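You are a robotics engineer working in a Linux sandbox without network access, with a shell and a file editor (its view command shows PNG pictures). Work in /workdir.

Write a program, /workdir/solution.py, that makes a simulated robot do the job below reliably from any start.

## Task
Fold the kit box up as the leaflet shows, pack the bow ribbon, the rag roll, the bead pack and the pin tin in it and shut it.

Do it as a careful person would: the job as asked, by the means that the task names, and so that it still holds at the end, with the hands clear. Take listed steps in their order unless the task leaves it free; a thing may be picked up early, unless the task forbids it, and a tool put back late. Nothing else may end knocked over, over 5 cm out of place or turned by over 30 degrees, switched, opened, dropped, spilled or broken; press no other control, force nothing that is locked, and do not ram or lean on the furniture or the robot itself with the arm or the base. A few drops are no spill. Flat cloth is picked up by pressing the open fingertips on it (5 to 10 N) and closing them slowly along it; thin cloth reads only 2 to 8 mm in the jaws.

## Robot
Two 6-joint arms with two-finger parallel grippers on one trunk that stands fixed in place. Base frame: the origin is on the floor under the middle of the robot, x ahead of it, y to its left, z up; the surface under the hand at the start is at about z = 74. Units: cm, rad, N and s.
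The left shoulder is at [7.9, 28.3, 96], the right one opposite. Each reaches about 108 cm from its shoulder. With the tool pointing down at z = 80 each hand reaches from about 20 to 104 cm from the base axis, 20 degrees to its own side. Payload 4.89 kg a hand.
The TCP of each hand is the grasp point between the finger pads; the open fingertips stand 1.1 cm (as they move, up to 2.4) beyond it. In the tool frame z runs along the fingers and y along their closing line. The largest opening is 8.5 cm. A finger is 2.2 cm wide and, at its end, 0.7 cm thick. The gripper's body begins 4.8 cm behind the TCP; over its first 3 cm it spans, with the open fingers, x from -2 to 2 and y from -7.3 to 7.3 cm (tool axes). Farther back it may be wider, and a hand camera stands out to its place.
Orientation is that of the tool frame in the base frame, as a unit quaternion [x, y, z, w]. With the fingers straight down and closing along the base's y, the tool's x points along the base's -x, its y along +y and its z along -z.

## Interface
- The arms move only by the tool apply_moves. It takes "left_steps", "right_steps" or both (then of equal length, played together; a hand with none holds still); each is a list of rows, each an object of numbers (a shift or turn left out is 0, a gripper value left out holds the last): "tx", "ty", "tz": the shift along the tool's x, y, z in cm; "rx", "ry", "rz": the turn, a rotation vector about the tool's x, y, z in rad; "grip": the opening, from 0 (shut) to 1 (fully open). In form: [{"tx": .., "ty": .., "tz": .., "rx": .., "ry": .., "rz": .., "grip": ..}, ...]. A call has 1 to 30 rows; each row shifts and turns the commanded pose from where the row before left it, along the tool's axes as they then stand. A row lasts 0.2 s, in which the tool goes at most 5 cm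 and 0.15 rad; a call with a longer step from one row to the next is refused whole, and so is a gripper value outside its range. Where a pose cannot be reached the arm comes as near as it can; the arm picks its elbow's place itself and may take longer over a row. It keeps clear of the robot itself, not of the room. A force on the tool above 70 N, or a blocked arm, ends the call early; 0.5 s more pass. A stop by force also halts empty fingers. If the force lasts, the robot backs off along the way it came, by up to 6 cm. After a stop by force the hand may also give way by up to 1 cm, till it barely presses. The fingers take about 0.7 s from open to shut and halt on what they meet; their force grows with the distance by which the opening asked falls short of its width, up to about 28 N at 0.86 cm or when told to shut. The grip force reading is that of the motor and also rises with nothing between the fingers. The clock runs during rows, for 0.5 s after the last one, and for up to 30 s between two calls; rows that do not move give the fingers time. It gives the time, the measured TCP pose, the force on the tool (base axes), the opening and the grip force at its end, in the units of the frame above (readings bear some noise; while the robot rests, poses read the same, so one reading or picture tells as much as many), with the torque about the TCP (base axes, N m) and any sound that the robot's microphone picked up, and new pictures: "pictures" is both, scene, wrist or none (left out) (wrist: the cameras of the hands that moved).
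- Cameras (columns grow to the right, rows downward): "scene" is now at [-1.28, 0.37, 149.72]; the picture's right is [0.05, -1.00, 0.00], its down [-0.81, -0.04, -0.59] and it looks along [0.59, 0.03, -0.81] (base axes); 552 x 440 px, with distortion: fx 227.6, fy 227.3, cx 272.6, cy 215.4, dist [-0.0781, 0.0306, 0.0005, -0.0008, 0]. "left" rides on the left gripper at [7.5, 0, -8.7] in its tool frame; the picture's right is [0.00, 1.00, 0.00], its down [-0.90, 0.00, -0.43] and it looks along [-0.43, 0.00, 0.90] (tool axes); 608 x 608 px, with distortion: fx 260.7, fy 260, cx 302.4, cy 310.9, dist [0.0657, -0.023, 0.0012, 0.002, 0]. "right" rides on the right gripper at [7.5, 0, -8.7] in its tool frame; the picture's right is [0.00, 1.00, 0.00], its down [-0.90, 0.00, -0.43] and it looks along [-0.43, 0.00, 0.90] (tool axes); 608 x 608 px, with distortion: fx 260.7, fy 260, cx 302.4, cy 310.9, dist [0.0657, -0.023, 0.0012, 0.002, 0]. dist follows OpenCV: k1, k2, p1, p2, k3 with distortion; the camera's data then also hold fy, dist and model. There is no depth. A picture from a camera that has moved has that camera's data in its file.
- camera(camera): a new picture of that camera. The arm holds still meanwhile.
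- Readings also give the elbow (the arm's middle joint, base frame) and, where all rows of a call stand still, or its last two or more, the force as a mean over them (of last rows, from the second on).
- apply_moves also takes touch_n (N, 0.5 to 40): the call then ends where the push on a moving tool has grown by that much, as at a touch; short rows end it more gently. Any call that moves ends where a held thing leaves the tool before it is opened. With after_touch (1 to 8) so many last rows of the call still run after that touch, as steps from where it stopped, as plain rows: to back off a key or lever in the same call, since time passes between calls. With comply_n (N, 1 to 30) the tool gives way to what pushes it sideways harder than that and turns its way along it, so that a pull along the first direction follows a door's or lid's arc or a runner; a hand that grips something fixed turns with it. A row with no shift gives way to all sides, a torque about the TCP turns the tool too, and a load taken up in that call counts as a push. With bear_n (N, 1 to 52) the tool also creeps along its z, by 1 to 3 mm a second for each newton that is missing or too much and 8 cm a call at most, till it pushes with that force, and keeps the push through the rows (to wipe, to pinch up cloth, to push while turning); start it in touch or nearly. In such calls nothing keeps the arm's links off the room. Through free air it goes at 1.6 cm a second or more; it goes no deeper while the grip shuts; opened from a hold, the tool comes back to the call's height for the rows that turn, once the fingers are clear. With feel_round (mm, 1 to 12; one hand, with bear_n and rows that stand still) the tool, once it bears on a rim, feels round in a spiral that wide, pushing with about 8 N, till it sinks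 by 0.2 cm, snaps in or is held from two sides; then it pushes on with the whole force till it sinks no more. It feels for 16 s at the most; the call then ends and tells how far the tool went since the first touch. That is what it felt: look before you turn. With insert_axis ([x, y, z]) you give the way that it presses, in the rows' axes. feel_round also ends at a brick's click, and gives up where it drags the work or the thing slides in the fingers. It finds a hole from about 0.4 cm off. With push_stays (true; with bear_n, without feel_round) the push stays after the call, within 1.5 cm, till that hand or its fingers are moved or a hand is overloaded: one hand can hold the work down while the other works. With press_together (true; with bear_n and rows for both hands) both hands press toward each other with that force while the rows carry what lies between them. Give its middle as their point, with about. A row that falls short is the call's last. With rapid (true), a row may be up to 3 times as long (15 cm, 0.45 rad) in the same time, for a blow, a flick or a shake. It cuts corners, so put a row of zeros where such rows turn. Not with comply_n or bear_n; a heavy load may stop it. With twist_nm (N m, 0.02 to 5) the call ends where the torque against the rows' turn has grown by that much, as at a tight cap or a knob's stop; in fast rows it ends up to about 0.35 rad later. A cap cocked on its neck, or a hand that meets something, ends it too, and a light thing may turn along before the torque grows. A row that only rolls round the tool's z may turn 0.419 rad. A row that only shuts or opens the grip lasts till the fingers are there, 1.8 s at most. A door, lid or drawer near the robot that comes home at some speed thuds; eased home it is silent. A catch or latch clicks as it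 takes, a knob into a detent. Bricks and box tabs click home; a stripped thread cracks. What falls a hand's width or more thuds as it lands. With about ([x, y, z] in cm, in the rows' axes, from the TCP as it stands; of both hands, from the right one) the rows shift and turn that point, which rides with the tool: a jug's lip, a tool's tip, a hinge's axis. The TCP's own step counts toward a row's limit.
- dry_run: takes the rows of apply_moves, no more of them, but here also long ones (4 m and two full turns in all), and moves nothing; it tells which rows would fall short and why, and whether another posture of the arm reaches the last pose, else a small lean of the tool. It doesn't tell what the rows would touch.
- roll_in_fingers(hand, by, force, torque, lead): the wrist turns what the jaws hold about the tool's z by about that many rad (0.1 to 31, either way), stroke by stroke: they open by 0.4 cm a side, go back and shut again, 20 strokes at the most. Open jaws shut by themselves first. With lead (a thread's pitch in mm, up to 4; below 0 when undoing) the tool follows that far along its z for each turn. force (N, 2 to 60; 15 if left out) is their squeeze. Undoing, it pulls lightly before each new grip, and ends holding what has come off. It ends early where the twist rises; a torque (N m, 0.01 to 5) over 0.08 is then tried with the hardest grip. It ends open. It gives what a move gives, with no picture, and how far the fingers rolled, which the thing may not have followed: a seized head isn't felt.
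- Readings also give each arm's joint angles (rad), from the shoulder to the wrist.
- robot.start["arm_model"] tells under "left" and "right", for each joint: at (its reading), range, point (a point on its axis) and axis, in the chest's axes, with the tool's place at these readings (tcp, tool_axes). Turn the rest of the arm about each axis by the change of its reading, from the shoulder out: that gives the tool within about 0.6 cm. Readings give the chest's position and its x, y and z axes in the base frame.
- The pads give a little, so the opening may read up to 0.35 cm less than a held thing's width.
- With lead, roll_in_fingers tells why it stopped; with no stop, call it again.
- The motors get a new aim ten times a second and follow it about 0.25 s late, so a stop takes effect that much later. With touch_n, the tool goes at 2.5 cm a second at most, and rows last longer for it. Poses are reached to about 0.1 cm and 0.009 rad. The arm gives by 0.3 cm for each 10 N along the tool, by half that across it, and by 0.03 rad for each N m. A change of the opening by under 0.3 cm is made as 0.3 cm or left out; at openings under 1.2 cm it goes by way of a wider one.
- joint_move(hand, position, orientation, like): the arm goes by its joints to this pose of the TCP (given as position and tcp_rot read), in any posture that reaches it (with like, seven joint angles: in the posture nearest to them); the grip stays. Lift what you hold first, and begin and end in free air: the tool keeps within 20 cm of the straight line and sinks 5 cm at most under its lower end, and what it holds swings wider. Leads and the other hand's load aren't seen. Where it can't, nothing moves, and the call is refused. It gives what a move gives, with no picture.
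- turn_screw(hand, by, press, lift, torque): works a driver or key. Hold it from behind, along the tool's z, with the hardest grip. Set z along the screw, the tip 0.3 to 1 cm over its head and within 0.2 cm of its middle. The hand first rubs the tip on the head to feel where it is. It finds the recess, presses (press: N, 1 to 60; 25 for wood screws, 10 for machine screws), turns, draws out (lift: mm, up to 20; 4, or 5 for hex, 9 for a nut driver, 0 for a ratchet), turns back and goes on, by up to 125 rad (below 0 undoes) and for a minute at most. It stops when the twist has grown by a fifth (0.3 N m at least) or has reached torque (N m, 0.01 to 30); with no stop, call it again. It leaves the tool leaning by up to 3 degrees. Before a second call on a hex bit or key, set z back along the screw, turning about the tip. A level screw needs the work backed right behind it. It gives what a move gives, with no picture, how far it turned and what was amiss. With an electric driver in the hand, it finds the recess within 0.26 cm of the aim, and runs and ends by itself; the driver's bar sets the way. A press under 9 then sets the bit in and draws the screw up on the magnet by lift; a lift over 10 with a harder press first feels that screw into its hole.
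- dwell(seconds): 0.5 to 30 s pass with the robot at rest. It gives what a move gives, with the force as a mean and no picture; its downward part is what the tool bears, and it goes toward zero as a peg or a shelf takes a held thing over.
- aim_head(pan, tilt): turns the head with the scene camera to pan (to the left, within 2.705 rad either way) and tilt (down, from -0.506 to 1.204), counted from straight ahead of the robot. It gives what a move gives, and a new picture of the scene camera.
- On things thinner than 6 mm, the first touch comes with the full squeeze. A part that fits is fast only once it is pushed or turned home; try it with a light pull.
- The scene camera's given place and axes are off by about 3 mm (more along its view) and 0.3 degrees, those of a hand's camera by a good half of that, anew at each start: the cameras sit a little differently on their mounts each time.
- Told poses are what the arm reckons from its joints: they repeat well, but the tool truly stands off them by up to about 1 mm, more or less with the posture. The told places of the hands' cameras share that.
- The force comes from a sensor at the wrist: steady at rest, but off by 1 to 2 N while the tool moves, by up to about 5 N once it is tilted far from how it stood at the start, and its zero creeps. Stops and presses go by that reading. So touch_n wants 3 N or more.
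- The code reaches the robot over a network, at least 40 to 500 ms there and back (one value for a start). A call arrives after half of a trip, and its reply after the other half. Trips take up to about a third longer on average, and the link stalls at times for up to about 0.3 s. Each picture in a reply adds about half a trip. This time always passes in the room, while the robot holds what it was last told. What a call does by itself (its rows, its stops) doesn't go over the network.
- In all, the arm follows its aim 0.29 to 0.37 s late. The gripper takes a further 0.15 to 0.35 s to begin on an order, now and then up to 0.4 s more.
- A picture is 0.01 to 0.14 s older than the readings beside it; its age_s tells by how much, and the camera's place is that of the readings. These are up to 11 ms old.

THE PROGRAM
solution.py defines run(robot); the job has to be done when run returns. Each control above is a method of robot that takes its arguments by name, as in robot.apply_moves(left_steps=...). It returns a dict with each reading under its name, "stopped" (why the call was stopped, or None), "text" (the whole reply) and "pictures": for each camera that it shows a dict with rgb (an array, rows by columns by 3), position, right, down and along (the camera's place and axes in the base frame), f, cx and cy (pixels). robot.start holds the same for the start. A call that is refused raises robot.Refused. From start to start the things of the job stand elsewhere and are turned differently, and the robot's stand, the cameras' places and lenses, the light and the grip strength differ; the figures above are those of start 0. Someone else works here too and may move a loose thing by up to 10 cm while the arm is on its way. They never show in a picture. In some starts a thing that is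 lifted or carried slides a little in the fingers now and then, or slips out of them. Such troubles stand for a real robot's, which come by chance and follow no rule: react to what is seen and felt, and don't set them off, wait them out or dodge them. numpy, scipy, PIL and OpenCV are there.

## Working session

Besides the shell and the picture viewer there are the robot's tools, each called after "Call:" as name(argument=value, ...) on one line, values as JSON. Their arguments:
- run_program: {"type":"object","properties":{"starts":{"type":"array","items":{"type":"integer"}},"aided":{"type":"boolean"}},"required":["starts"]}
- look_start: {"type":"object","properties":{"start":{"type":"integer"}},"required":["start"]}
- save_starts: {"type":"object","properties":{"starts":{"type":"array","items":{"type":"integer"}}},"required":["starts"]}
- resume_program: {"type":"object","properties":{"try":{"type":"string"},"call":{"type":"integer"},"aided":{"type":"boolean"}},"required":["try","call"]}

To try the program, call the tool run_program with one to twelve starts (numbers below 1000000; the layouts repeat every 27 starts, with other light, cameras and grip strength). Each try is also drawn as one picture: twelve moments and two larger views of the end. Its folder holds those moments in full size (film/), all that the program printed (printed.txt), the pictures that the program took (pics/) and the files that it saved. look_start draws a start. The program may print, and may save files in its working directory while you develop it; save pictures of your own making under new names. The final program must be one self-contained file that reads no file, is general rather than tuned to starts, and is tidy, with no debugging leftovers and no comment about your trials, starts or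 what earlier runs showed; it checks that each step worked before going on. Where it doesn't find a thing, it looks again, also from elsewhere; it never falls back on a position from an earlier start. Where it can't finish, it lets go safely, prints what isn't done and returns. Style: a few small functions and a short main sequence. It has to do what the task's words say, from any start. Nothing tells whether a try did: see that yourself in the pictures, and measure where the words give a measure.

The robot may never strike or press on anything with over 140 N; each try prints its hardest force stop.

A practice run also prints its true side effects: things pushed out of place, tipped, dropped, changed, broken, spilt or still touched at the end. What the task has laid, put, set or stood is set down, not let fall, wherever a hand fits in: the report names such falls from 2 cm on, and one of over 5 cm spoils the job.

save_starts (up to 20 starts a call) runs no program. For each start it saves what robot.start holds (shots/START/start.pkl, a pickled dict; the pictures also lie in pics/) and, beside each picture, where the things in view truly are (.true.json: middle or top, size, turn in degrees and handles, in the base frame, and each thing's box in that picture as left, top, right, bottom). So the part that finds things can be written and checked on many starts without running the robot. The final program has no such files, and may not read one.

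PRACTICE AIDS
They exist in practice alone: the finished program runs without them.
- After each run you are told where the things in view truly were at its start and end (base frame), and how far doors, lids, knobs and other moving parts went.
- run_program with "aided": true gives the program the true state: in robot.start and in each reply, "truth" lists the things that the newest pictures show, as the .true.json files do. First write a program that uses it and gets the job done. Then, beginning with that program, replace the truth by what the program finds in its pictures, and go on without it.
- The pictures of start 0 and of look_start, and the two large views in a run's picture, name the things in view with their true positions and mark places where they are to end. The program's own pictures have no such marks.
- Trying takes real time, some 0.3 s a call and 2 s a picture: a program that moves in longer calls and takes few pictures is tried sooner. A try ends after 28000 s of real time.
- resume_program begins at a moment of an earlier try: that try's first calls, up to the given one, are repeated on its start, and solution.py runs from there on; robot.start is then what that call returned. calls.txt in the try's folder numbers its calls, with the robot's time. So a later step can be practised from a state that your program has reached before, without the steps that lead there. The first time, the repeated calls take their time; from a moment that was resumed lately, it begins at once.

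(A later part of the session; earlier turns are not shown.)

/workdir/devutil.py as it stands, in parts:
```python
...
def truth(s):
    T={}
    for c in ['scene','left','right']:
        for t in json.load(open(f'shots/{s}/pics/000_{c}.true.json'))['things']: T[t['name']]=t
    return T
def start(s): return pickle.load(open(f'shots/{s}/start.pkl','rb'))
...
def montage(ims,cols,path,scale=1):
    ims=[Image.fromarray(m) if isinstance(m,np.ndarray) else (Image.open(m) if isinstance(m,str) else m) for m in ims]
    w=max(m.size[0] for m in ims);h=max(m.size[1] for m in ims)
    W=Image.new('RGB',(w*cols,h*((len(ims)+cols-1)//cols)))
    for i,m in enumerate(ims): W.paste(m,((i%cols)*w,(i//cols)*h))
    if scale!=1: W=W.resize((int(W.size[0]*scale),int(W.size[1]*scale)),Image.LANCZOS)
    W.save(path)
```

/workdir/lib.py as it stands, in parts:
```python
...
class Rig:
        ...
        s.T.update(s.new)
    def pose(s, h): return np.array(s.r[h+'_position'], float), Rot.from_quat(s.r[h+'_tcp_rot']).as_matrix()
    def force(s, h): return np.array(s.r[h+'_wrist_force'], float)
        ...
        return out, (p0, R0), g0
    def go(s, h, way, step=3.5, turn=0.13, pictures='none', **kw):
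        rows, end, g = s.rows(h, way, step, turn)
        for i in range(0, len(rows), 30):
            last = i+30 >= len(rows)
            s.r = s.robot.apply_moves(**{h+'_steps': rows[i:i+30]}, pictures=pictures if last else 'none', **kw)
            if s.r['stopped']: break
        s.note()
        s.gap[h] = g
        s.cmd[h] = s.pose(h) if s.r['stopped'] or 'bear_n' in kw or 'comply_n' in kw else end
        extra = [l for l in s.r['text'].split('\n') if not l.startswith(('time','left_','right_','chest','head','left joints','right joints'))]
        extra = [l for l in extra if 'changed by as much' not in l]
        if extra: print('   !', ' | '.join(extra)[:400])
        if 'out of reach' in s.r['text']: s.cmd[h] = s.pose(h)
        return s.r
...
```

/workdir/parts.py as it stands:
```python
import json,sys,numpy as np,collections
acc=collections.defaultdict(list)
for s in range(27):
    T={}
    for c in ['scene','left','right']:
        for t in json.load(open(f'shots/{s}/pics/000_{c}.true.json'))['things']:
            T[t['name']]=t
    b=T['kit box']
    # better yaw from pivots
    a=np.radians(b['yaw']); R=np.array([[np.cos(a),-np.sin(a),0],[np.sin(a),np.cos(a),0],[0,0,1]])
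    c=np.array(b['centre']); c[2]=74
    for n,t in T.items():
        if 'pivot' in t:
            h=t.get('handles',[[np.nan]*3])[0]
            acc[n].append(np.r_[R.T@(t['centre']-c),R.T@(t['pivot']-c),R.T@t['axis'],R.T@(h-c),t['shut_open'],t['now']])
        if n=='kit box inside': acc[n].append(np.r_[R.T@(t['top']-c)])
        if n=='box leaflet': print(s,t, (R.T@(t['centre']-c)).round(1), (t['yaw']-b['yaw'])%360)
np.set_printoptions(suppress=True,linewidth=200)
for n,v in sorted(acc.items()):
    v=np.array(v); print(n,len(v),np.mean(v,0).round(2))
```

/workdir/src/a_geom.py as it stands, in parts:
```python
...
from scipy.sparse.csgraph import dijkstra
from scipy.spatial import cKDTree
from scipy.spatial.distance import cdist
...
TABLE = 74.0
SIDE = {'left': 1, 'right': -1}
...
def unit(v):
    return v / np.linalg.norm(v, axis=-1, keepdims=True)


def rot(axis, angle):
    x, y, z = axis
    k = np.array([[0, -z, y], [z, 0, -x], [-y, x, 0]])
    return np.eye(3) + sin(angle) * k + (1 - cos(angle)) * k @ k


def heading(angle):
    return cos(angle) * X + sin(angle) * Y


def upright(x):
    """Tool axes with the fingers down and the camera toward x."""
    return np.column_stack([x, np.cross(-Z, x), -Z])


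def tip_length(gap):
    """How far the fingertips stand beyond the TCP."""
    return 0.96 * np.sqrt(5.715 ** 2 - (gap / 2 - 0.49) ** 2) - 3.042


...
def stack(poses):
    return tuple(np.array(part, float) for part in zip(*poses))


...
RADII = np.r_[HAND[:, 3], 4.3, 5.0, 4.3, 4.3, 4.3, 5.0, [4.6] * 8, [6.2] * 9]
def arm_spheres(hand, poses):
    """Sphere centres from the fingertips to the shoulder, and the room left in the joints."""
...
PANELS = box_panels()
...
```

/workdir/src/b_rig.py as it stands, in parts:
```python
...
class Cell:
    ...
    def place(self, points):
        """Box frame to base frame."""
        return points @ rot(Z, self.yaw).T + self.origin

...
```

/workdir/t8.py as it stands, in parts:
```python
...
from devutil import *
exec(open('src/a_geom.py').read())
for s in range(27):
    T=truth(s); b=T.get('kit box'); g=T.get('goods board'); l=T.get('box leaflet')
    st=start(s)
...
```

View /workdir/m1.png

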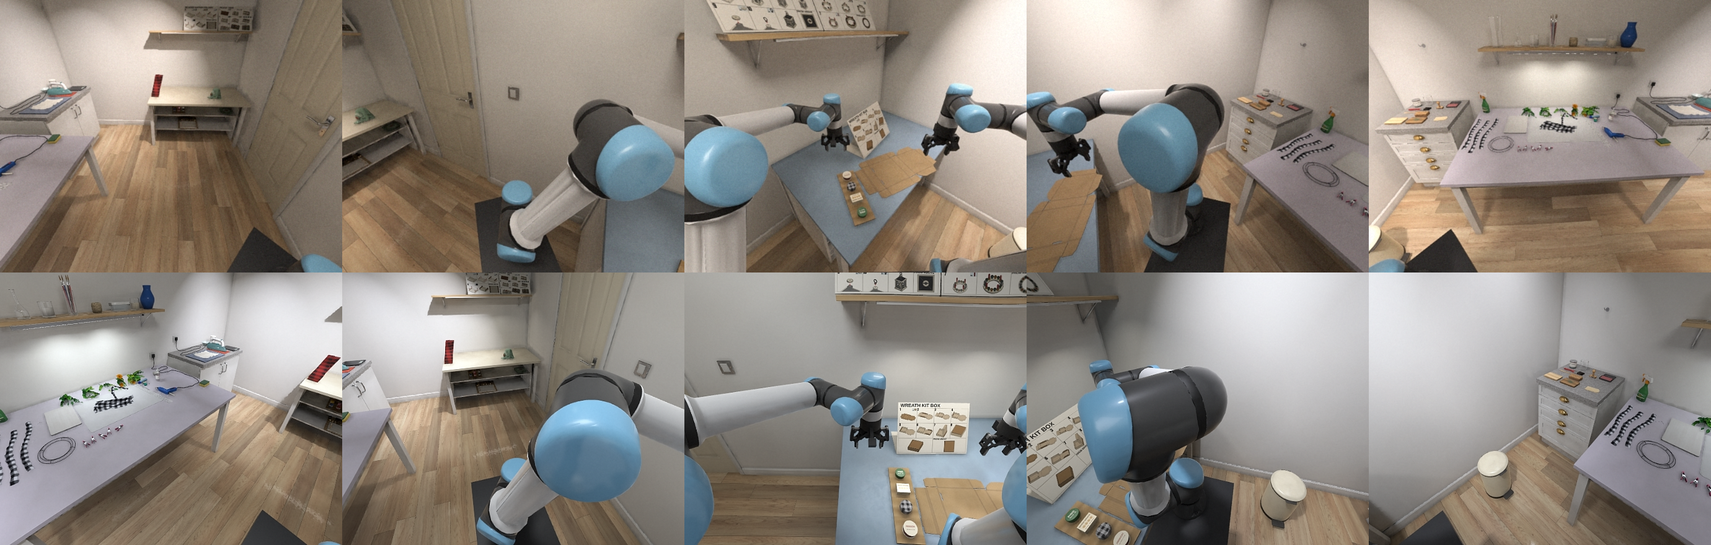

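```bash
cd /workdir && mkdir -p old && cp -r src old/src1 && mv exp_*.py t[1-6].py lib.py parts.py old_c_fold.py old/ && cat > src/b_see.py <<'EOF'


# ---------------------------------------------------------------- pictures

GRID = np.stack(np.meshgrid(np.arange(0., 140), np.arange(-130., 80), TABLE, indexing='ij'), -1)[:, :, 0]


class View:
    """A picture with its camera and the arms' spheres, which hide parts of it."""

    def __init__(self, name, picture, arms):
        self.name, self.lens, self.arms = name, picture, arms
        self.eye = np.array(picture['position'], float)
        self.axes = np.array([picture['right'], picture['down'], picture['along']], float)
        self.colour = cv2.GaussianBlur(np.log(picture['rgb'].astype(np.float32) + 12), (0, 0), 0.8)

    def project(self, points, mount=np.zeros(6)):
        """Pixels of points; mount is how the camera truly sits off its told place (cm, degrees)."""
        d = (points - self.eye) @ self.axes.T - mount[:3]
        d = d + np.cross(d, np.radians(mount[3:]))
        x, y = np.moveaxis(d[..., :2] / np.maximum(d[..., 2:], 0.1), -1, 0)
        k1, k2, p1, p2, k3 = self.lens['dist']
        r2 = np.minimum(x * x + y * y, 2.8)
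        g = 1 + r2 * (k1 + r2 * (k2 + r2 * k3))
        return np.stack([self.lens['f'] * (x * g + 2 * p1 * x * y + p2 * (r2 + 2 * x * x)) + self.lens['cx'],
                         self.lens['fy'] * (y * g + p1 * (r2 + 2 * y * y) + 2 * p2 * x * y) + self.lens['cy']], -1)

    def read(self, pixels):
        """Logarithms of red, green and blue at an array of rows of pixels."""
        return cv2.remap(self.colour, pixels.astype(np.float32), None, cv2.INTER_LINEAR, borderMode=cv2.BORDER_REPLICATE)

    def shows(self, points):
        pixels, rays, spheres = self.project(points), points - self.eye, self.arms - self.eye
        inside = np.all((pixels > 6) & (pixels < np.array(self.colour.shape[1::-1]) - 6), -1)
        along, far2 = unit(rays) @ spheres.T, (spheres ** 2).sum(1)
        size = np.tile(RADII, 2) * 1.15 + 0.3
        hit = (along > size) & (along < np.linalg.norm(rays, axis=-1)[..., None]) & (far2 - along ** 2 < size ** 2)
        return inside & (rays @ self.axes[2] > 1) & ~hit.any(-1)


def surfaces(views):
    """Maps of the table's plane: where it looks like the table, like paper and like card or wood."""
    votes, counts = 0, 0
    for view in views:
        colour = view.read(view.project(GRID))
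        seen = view.shows(GRID) & (colour.max(2) > 4.1) & (np.linalg.norm(GRID - view.eye, axis=2) < 3 * (view.eye[2] - TABLE))
        if seen.sum() > 500:
            warmth = colour[..., 0] - colour[..., 2]
            warmth -= np.percentile(warmth[seen], 8)
            votes += seen * np.array([warmth < 0.13, (warmth > 0.15) & (warmth < 0.38), warmth > 0.4])
            counts += seen
    return votes / np.maximum(counts, 1)


def match(image, inside, outside):
    """Best place and turn for outlines that are to be high in the map, with those outside them low."""
    best = (-np.inf,)
    for yaw in range(-180, 180, 3):
        masks = np.zeros((2, 81, 81), np.float32)
        for mask, outlines in zip(masks, (inside, outside)):
            for outline in outlines:
                cv2.fillPoly(mask, [np.int32(16 * ((outline @ rot(Z, yaw).T)[:, 1::-1] + 40))], 1, shift=4)
        ring = masks[1] * (1 - masks[0])
        score = cv2.filter2D(image, -1, masks[0] / masks[0].sum() - ring / ring.sum(), borderType=cv2.BORDER_CONSTANT) / 2
        at = np.unravel_index(score.argmax(), score.shape)
        best = max(best, (score[at], GRID[at], yaw), key=lambda item: item[0])
    return best


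def rectangle(x0, x1, y0, y1, z=0.0):
    return np.array([[x0, y0, z], [x1, y0, z], [x1, y1, z], [x0, y1, z]], float)


def find_things(views):
    """(score, place, turn) of the flat blank, the goods board and the leaflet's front foot."""
    table, paper, card = surfaces(views).astype(np.float32)
    outlines = [panel[3] for panel in PANELS.values()]
    halo = [outline + 3 * heading(a) for outline in outlines for a in range(0, 360, 45)]
    return (match(card - table, outlines, halo),
            match(card + paper - table, [rectangle(-5, 5, -16.5, 16.5)], [rectangle(-8, 8, -19.5, 19.5)]),
            match(paper - table, [rectangle(-20, 20, 0.5, 3)], [rectangle(-26, 26, -3, 2)]))
EOF
cat > t9.py <<'EOF'
import numpy as np, cv2, sys, time
from devutil import truth, start, montage
exec(open('src/a_geom.py').read()); exec(open('src/b_see.py').read())
np.set_printoptions(precision=1, suppress=True)
def arms(st):
    out=[]
    for h in SIDE:
        R=Rotation.from_quat(st[h+'_tcp_rot']).as_matrix()
        out.append(arm_spheres(h,[(st[h+'_position']+tip_length(8.5)*R[:,2],R,8.5)])[0][0])
    return np.concatenate(out)
ims=[]
for s in range(27):
    st=start(s); T=truth(s); t=time.time()
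    views=[View(c,p,arms(st)) for c,p in st['pictures'].items()]
    b,g,l=find_things(views)
    def err(f,n,m=360):
        return '%.2f '%f[0]+(f"{f[1][:2]-T[n]['centre'][:2]} {(f[2]-T[n]['yaw']+m/2)%m-m/2}" if n in T else f'({f[1][:2]} {f[2]})')
    lc=(l[0],l[1]+rot(Z,l[2])@[0,9.65,0],l[2])
    print(s,err(b,'kit box'),'|',err(g,'goods board',180),'|',err(lc,'box leaflet'),'%.1f s'%(time.time()-t))
    im=(surfaces(views)[::-1].transpose(1,2,0)*255).astype(np.uint8); im=cv2.resize(im,None,fx=1.3,fy=1.3).copy()
    for f,os in ((b,[p[3] for p in PANELS.values()]),(g,[rectangle(-5.5,5.5,-17,17)]),(l,[rectangle(-21,21,0,19.3)])):
        for o in os: cv2.polylines(im,[np.int32(((o@rot(Z,f[2]).T+f[1]-GRID[0,0])[:,1::-1]+.5)*1.3)],True,(255,255,255),1)
    cv2.putText(im,str(s),(3,14),0,0.5,(255,255,255),1); ims.append(im)
montage(ims,6,'m1.png')
EOF
python3 t9.py
```

```text
0 0.84 [ 1.  -0.1] -1.0 | 0.78 [0.5 0.9] -3.0 | 0.85 ([103.4   9.8] -60) 1.6 s
1 0.78 [0.6 0.3] 1.0 | 0.82 [ 1.  -0.1] -1.0 | 0.79 ([ 80.6 -53. ] -96) 1.5 s
2 0.73 [0.6 0.8] -2.0 | 0.82 [0.  0.4] -4.0 | 0.88 ([102.1   1.3] -57) 1.3 s
3 0.84 [0.4 1. ] 2.0 | 0.77 [ 0.3 -0.5] -1.0 | 0.87 ([98.8 15.7] -54) 1.1 s
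4 0.55 [0.  0.5] -1.0 | 0.77 [0.7 0.4] -3.0 | 0.77 ([67.  15.7] 0) 1.1 s
5 0.75 [ 0.2 -0.7] 0.0 | 0.85 ([ 39. -23.] -87) | 0.83 ([ 73.5 -54.5] -99) 1.1 s
6 0.64 [0.4 0.3] -1.0 | 0.80 ([ 61. -25.] -105) | 0.82 [-2.4 70.5] 92.0 1.1 s
7 0.66 [ 0.4 -0.5] 0.0 | 0.86 [-0.1 -0.6] 2.0 | 0.85 ([ 71.3 -66.5] -105) 1.1 s
8 0.67 [ 0.2 -0.1] 1.0 | 0.70 [0.  0.9] 2.0 | 0.77 ([107.7 -14.2] -36) 1.1 s
9 0.68 [0.5 0.4] 0.0 | 0.82 [ 0.3 -0.3] 2.0 | 0.75 ([ 74.4 -44. ] -78) 1.1 s
10 0.79 [0.9 0.5] 0.0 | 0.83 [1.5 0.5] 0.0 | 0.82 ([ 82.2 -54.8] 135) 1.1 s
11 0.84 [ 1.  -0.6] -2.0 | 0.85 ([ 40. -22.] -99) | 0.78 ([69.  10.7] 0) 1.1 s
12 0.74 [0.8 0.5] 1.0 | 0.81 [-0.2 -0.2] 2.0 | 0.77 ([47.2 70.8] 45) 1.1 s
13 0.89 [ 0.8 -0.2] -1.0 | 0.84 ([55. 21.] -30) | 0.79 ([ 80.2 -53.8] 135) 1.1 s
14 0.59 [-0.3  0.6] -1.0 | 0.78 [-0.1 -0.1] -3.0 | 0.88 ([103.1  10.5] -39) 1.1 s
15 0.87 [ 0.9 -0.1] -1.0 | 0.77 [0.9 0.6] 2.0 | 0.88 ([104.6   4.4] -63) 1.1 s
16 0.66 [ 0.3 -0.1] 1.0 | 0.66 [1.4 0.5] 1.0 | 0.88 ([ 74.7 -45. ] -90) 1.1 s
17 0.84 [ 0.5 -0.1] 0.0 | 0.83 [ 0.4 -0.2] 1.0 | 0.86 ([106.5  -9.9] -51) 1.1 s
18 0.68 [-0.3  0.2] -1.0 | 0.82 ([ 44. -28.] -63) | 0.84 [0.  0.1] 2.0 1.1 s
19 0.74 [0.9 0.6] 1.0 | 0.81 [ 0.6 -0.2] -3.0 | 0.81 ([113.9   1.8] -24) 1.1 s
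20 0.64 [1.  0.3] -1.0 | 0.82 [0.2 0.3] -1.0 | 0.84 [ 14.5 -27.2] 48.0 1.1 s
21 0.84 [ 0.6 -0.6] 1.0 | 0.83 [0.4 0.4] -1.0 | 0.88 ([ 79.6 -49.5] -87) 1.1 s
22 0.73 [ 0.2 -0.3] -2.0 | 0.81 [0.1 0.1] 2.0 | 0.79 ([54.2 69.8] 45) 1.1 s
23 0.73 [0.3 0. ] 1.0 | 0.83 ([ 63. -22.] -60) | 0.83 ([113.7 -26. ] -90) 1.1 s
24 0.89 [ 0.6 -0.6] 1.0 | 0.84 [0.3 0.1] 0.0 | 0.79 ([72.  10.7] 0) 1.1 s
25 0.80 [0. 0.] 1.0 | 0.83 [0.2 0.4] 0.0 | 0.74 ([70.  10.7] 0) 1.1 s
26 0.78 [ 0.  -0.4] -1.0 | 0.82 ([ 45. -24.] -81) | 0.83 ([72.  10.7] 0) 1.3 s
```

View /workdir/m1.png

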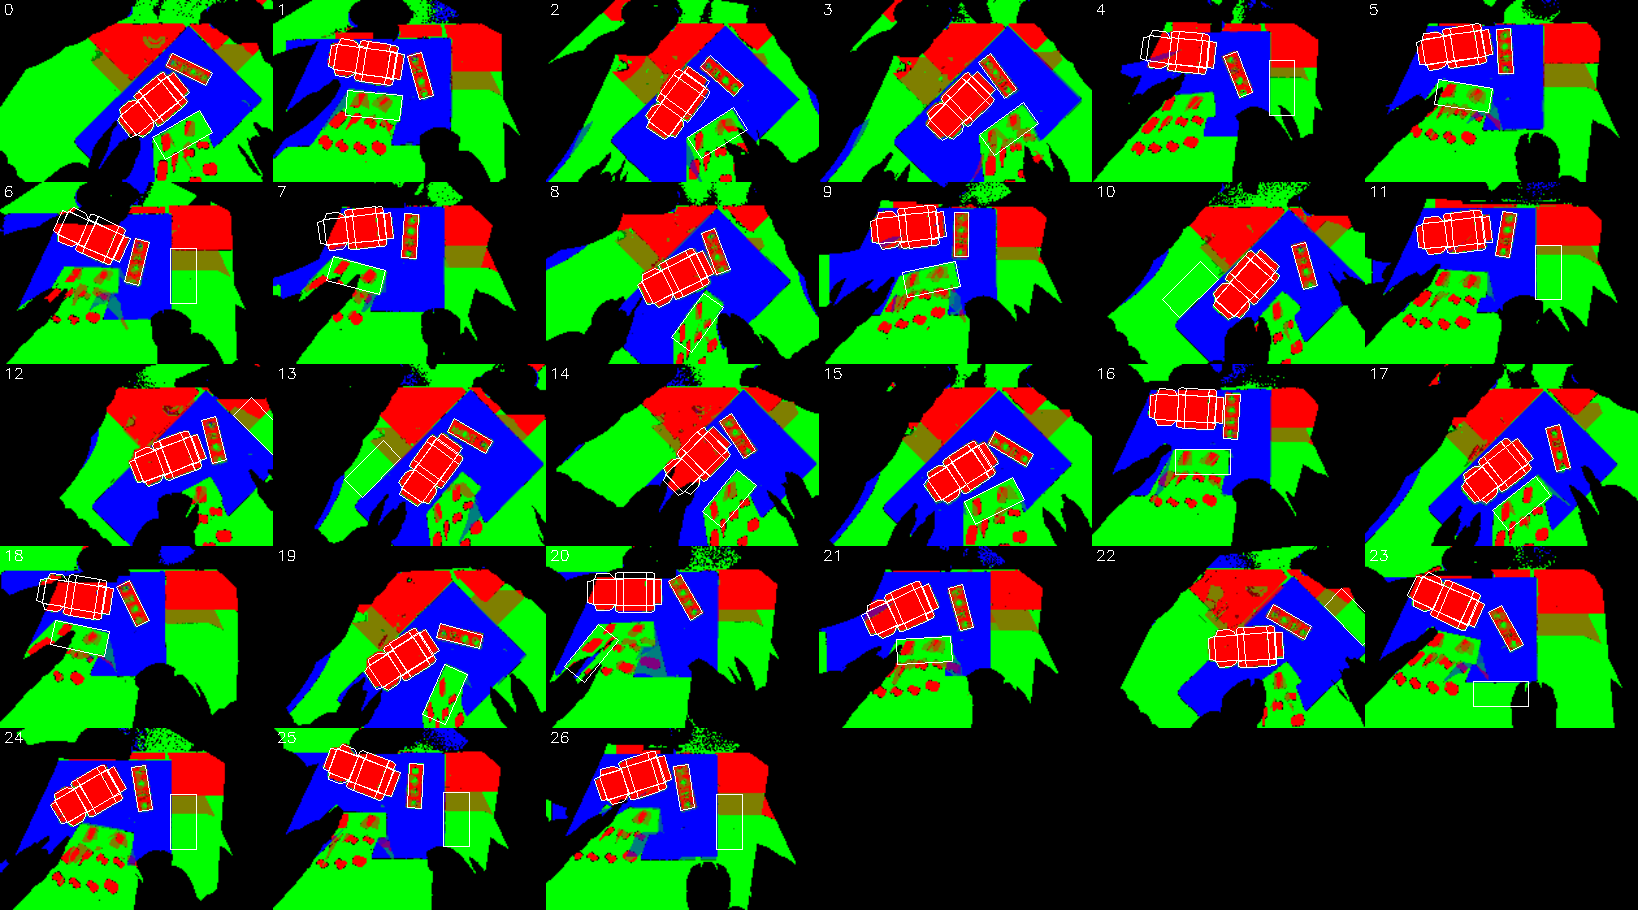

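```bash
cd /workdir && python3 - <<'EOF'
s=open('src/b_see.py').read()
i=s.index('def match(')
s=s[:i]+'''def rectangle(x0, x1, y0, y1, z=0.0):
    return np.array([[x0, y0, z], [x1, y0, z], [x1, y1, z], [x0, y1, z]], float)


def filled(outlines, place, shape=GRID.shape[:2], corner=GRID[0, 0]):
    """Map of the cells that outlines cover at a place (origin, yaw)."""
    mask = np.zeros(shape, np.float32)
    for outline in outlines:
        cv2.fillPoly(mask, [np.int32(16 * (placed(outline, place) - corner)[:, 1::-1])], 1, shift=4)
    return mask


def match(image, inside, outside):
    """Score and place of outlines that are to be high in a map, with those outside them low."""
    best = (-np.inf,)
    for yaw in range(-180, 180, 3):
        core, halo = (filled(outlines, (0, yaw), (81, 81), -40) for outlines in (inside, outside))
        halo *= 1 - core
        score = cv2.filter2D(image, -1, core / core.sum() - halo / halo.sum(), borderType=cv2.BORDER_CONSTANT) / 2
        at = np.unravel_index(score.argmax(), score.shape)
        best = max(best, (score[at], (GRID[at], yaw)), key=lambda item: item[0])
    return best


BLANK = [panel[3] for panel in PANELS.values()]
BOARD = rectangle(-5.5, 5.5, -17, 17)


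def find_things(views):
    """The least score, the places of the blank, the board and the leaflet's foot, and the table's outline."""
    table, paper, card = surfaces(views).astype(np.float32)
    a, blank = match(card - table, BLANK, [outline + 3 * heading(way) for outline in BLANK for way in range(0, 360, 45)])
    b, board = match(card + paper - table, [BOARD * 0.95], [rectangle(-8, 8, -19.5, 19.5)])
    known = ndimage.binary_dilation(filled(BLANK, blank) + filled([BOARD], board), iterations=2)
    parts = ndimage.label(ndimage.binary_opening(table > 0.6, np.ones((3, 3))) | known)[0]
    top = (parts == np.bincount(parts[known]).argmax()) & (table > 0.6)
    outline = np.c_[cv2.convexHull(np.float32(GRID[top][:, :2]))[:, 0], :].astype(float)
    free = known | (filled([outline], (0, 0)) == 0)
    c, leaflet = match(np.where(free, -1, card + paper - table), [rectangle(-20, 20, 0.5, 5)], [rectangle(-24, 24, -3, 1.5)])
    return (a, b, c), blank, board, leaflet, outline
'''
s=s.replace("np.c_[cv2.convexHull(np.float32(GRID[top][:, :2]))[:, 0], :].astype(float)","GRID[top][ConvexHull(GRID[top][:, :2]).vertices]")
open('src/b_see.py','w').write(s)
g=open('src/a_geom.py').read()
g=g.replace("from scipy.spatial import cKDTree","from scipy.spatial import ConvexHull, cKDTree")
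g=g.replace('''def upright(x):''','''def placed(points, place):
    """Points of a thing's own frame, with that frame at a place (origin, yaw)."""
    return points @ rot(Z, place[1]).T + place[0]


def upright(x):''')
open('src/a_geom.py','w').write(g)
t=open('t9.py').read()
t=t.replace("b,g,l=find_things(views)","sc,b,g,l,tb=find_things(views); b,g,l=[(q,*p) for q,p in zip(sc,(b,g,l))]")
t=t.replace("(l,[rectangle(-21,21,0,19.3)]))","(l,[rectangle(-21,21,0,19.3)]),((0,0,0),[tb]))")
open('t9.py','w').write(t)
EOF
python3 t9.py | cut -d'|' -f3
```

```text
 0.91 ([103.1  10.3] -57) 2.1 s
 0.89 ([105.4 -79.5] 93) 1.2 s
 0.93 ([102.1   1.3] -57) 1.2 s
 0.94 ([98.8 15.7] -54) 2.0 s
 0.91 ([ 85.9 -55.7] 57) 1.2 s
 0.93 ([ 73.5 -54.5] -99) 1.3 s
 0.88 [ 0.2 -1.2] 2.0 1.2 s
 0.93 ([ 71.3 -65.5] -105) 1.3 s
 0.93 ([104.7 -12.2] -36) 1.8 s
 0.90 ([ 87.4 -51.5] 87) 1.9 s
 0.74 ([117.6  10. ] 102) 1.8 s
 0.90 ([ 84.6 -63. ] 78) 1.8 s
 0.71 ([101.   28.8] -162) 1.8 s
 0.92 ([106.1   6.5] -39) 1.7 s
 0.96 ([104.1   9.5] -39) 1.8 s
 0.94 ([104.6   4.4] -63) 1.9 s
 0.96 ([ 74.7 -45. ] -90) 1.9 s
 0.91 ([105.5  -8.9] -51) 2.3 s
 0.94 [0.  0.1] 2.0 1.9 s
 0.91 ([115.9   0.8] -24) 1.3 s
 0.91 [0.  0.8] 0.0 1.6 s
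 0.96 ([ 79.6 -49.5] -87) 2.0 s
 0.81 ([117.4  11.5] 93) 2.0 s
 0.85 ([ 83.6 -81. ] 78) 2.0 s
 0.88 ([ 85.5 -48.5] -99) 2.0 s
 0.82 ([ 83.8 -71. ] 72) 2.0 s
 0.81 ([ 83.8 -75. ] 72) 1.3 s
```

View /workdir/m1.png

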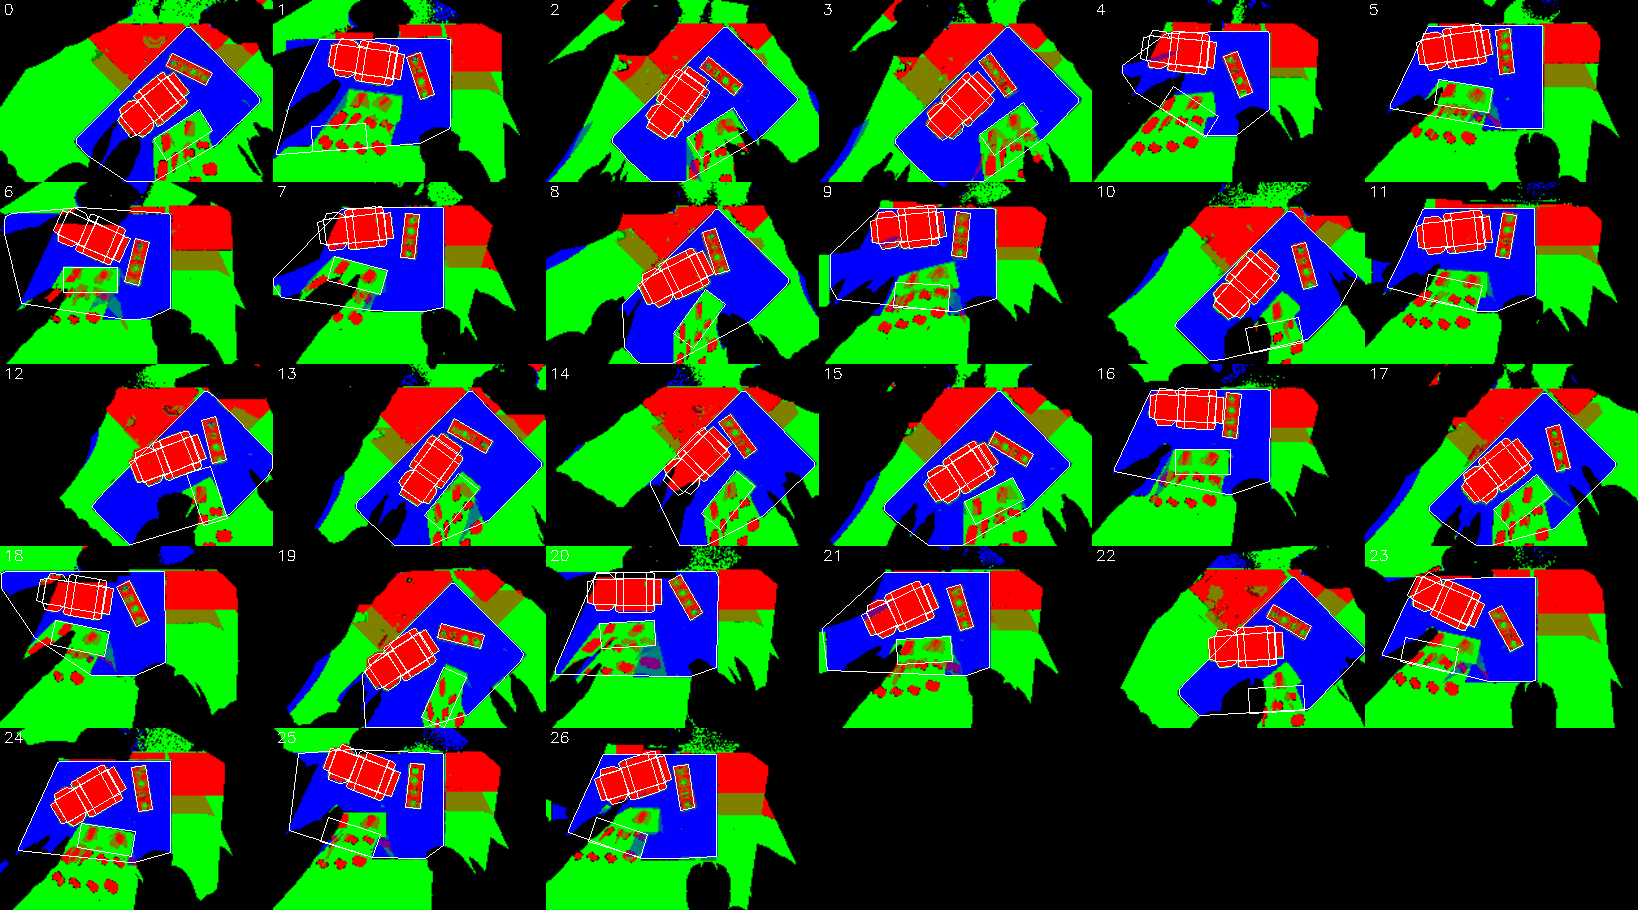

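```bash
cd /workdir && python3 - <<'EOF'
s=open('src/b_see.py').read()
s=s.replace('''def match(image, inside, outside):
    """Score and place of outlines that are to be high in a map, with those outside them low."""''','''def match(thing, inside, around, outside):
    """Score and place where one map is high within the inside outlines, and another in the outside ones round them."""''')
s=s.replace('''        score = cv2.filter2D(image, -1, core / core.sum() - halo / halo.sum(), borderType=cv2.BORDER_CONSTANT) / 2
''','''        score = sum(cv2.filter2D(image, -1, mask / mask.sum() / 2, borderType=cv2.BORDER_CONSTANT)
                    for image, mask in ((thing, core), (around, halo)))
''')
s=s.replace("match(card - table, BLANK, [","match(card - table, BLANK, table - card, [")
s=s.replace("match(card + paper - table, [BOARD * 0.95], [","match(card + paper - table, [BOARD * 0.95], table - card - paper, [")
s=s.replace("[rectangle(-20, 20, 0.5, 5)], [rectangle(-24, 24, -3, 1.5)])","[rectangle(-20, 20, 0.5, 5)], table - card - paper, [rectangle(-24, 24, -3, 1.5)])")
open('src/b_see.py','w').write(s)
EOF
python3 t9.py | cut -d'|' -f3 | tr '\n' ';'
```

```text
 0.91 ([103.1  10.3] -57) 2.1 s; 0.87 ([ 79.6 -53. ] -96) 2.6 s; 0.93 ([102.1   1.3] -57) 2.3 s; 0.94 ([98.8 15.7] -54) 2.3 s; 0.69 ([ 81.6 -56. ] -84) 2.0 s; 0.93 ([ 73.5 -54.5] -99) 1.9 s; 0.84 [ 0.2 -1.2] 2.0 2.0 s; 0.93 ([ 71.3 -65.5] -105) 1.9 s; 0.89 ([107.7 -14.2] -36) 1.9 s; 0.86 ([ 75.3 -46.5] -75) 2.1 s; 0.65 ([104.1  10.5] -39) 2.2 s; 0.84 ([ 77.6 -55.5] -93) 2.3 s; 0.67 ([103.   16.5] -69) 3.2 s; 0.86 ([105.1   7.5] -39) 2.7 s; 0.96 ([104.1   9.5] -39) 3.5 s; 0.94 ([104.6   4.4] -63) 2.7 s; 0.96 ([ 74.7 -45. ] -90) 2.7 s; 0.91 ([105.5  -8.9] -51) 2.7 s; 0.94 [0.  0.1] 2.0 2.7 s; 0.91 ([115.9   0.8] -24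) 2.6 s; 0.91 [0.  0.8] 0.0 2.7 s; 0.96 ([ 79.6 -49.5] -87) 3.0 s; 0.61 ([106.   17.6] -168) 3.0 s; 0.85 ([ 76.4 -64. ] -102) 3.0 s; 0.78 ([ 86.4 -44. ] -102) 2.2 s; 0.76 ([ 73.7 -64. ] -90) 2.8 s; 0.61 ([ 71.6 -62. ] -84) 2.5 s;
```

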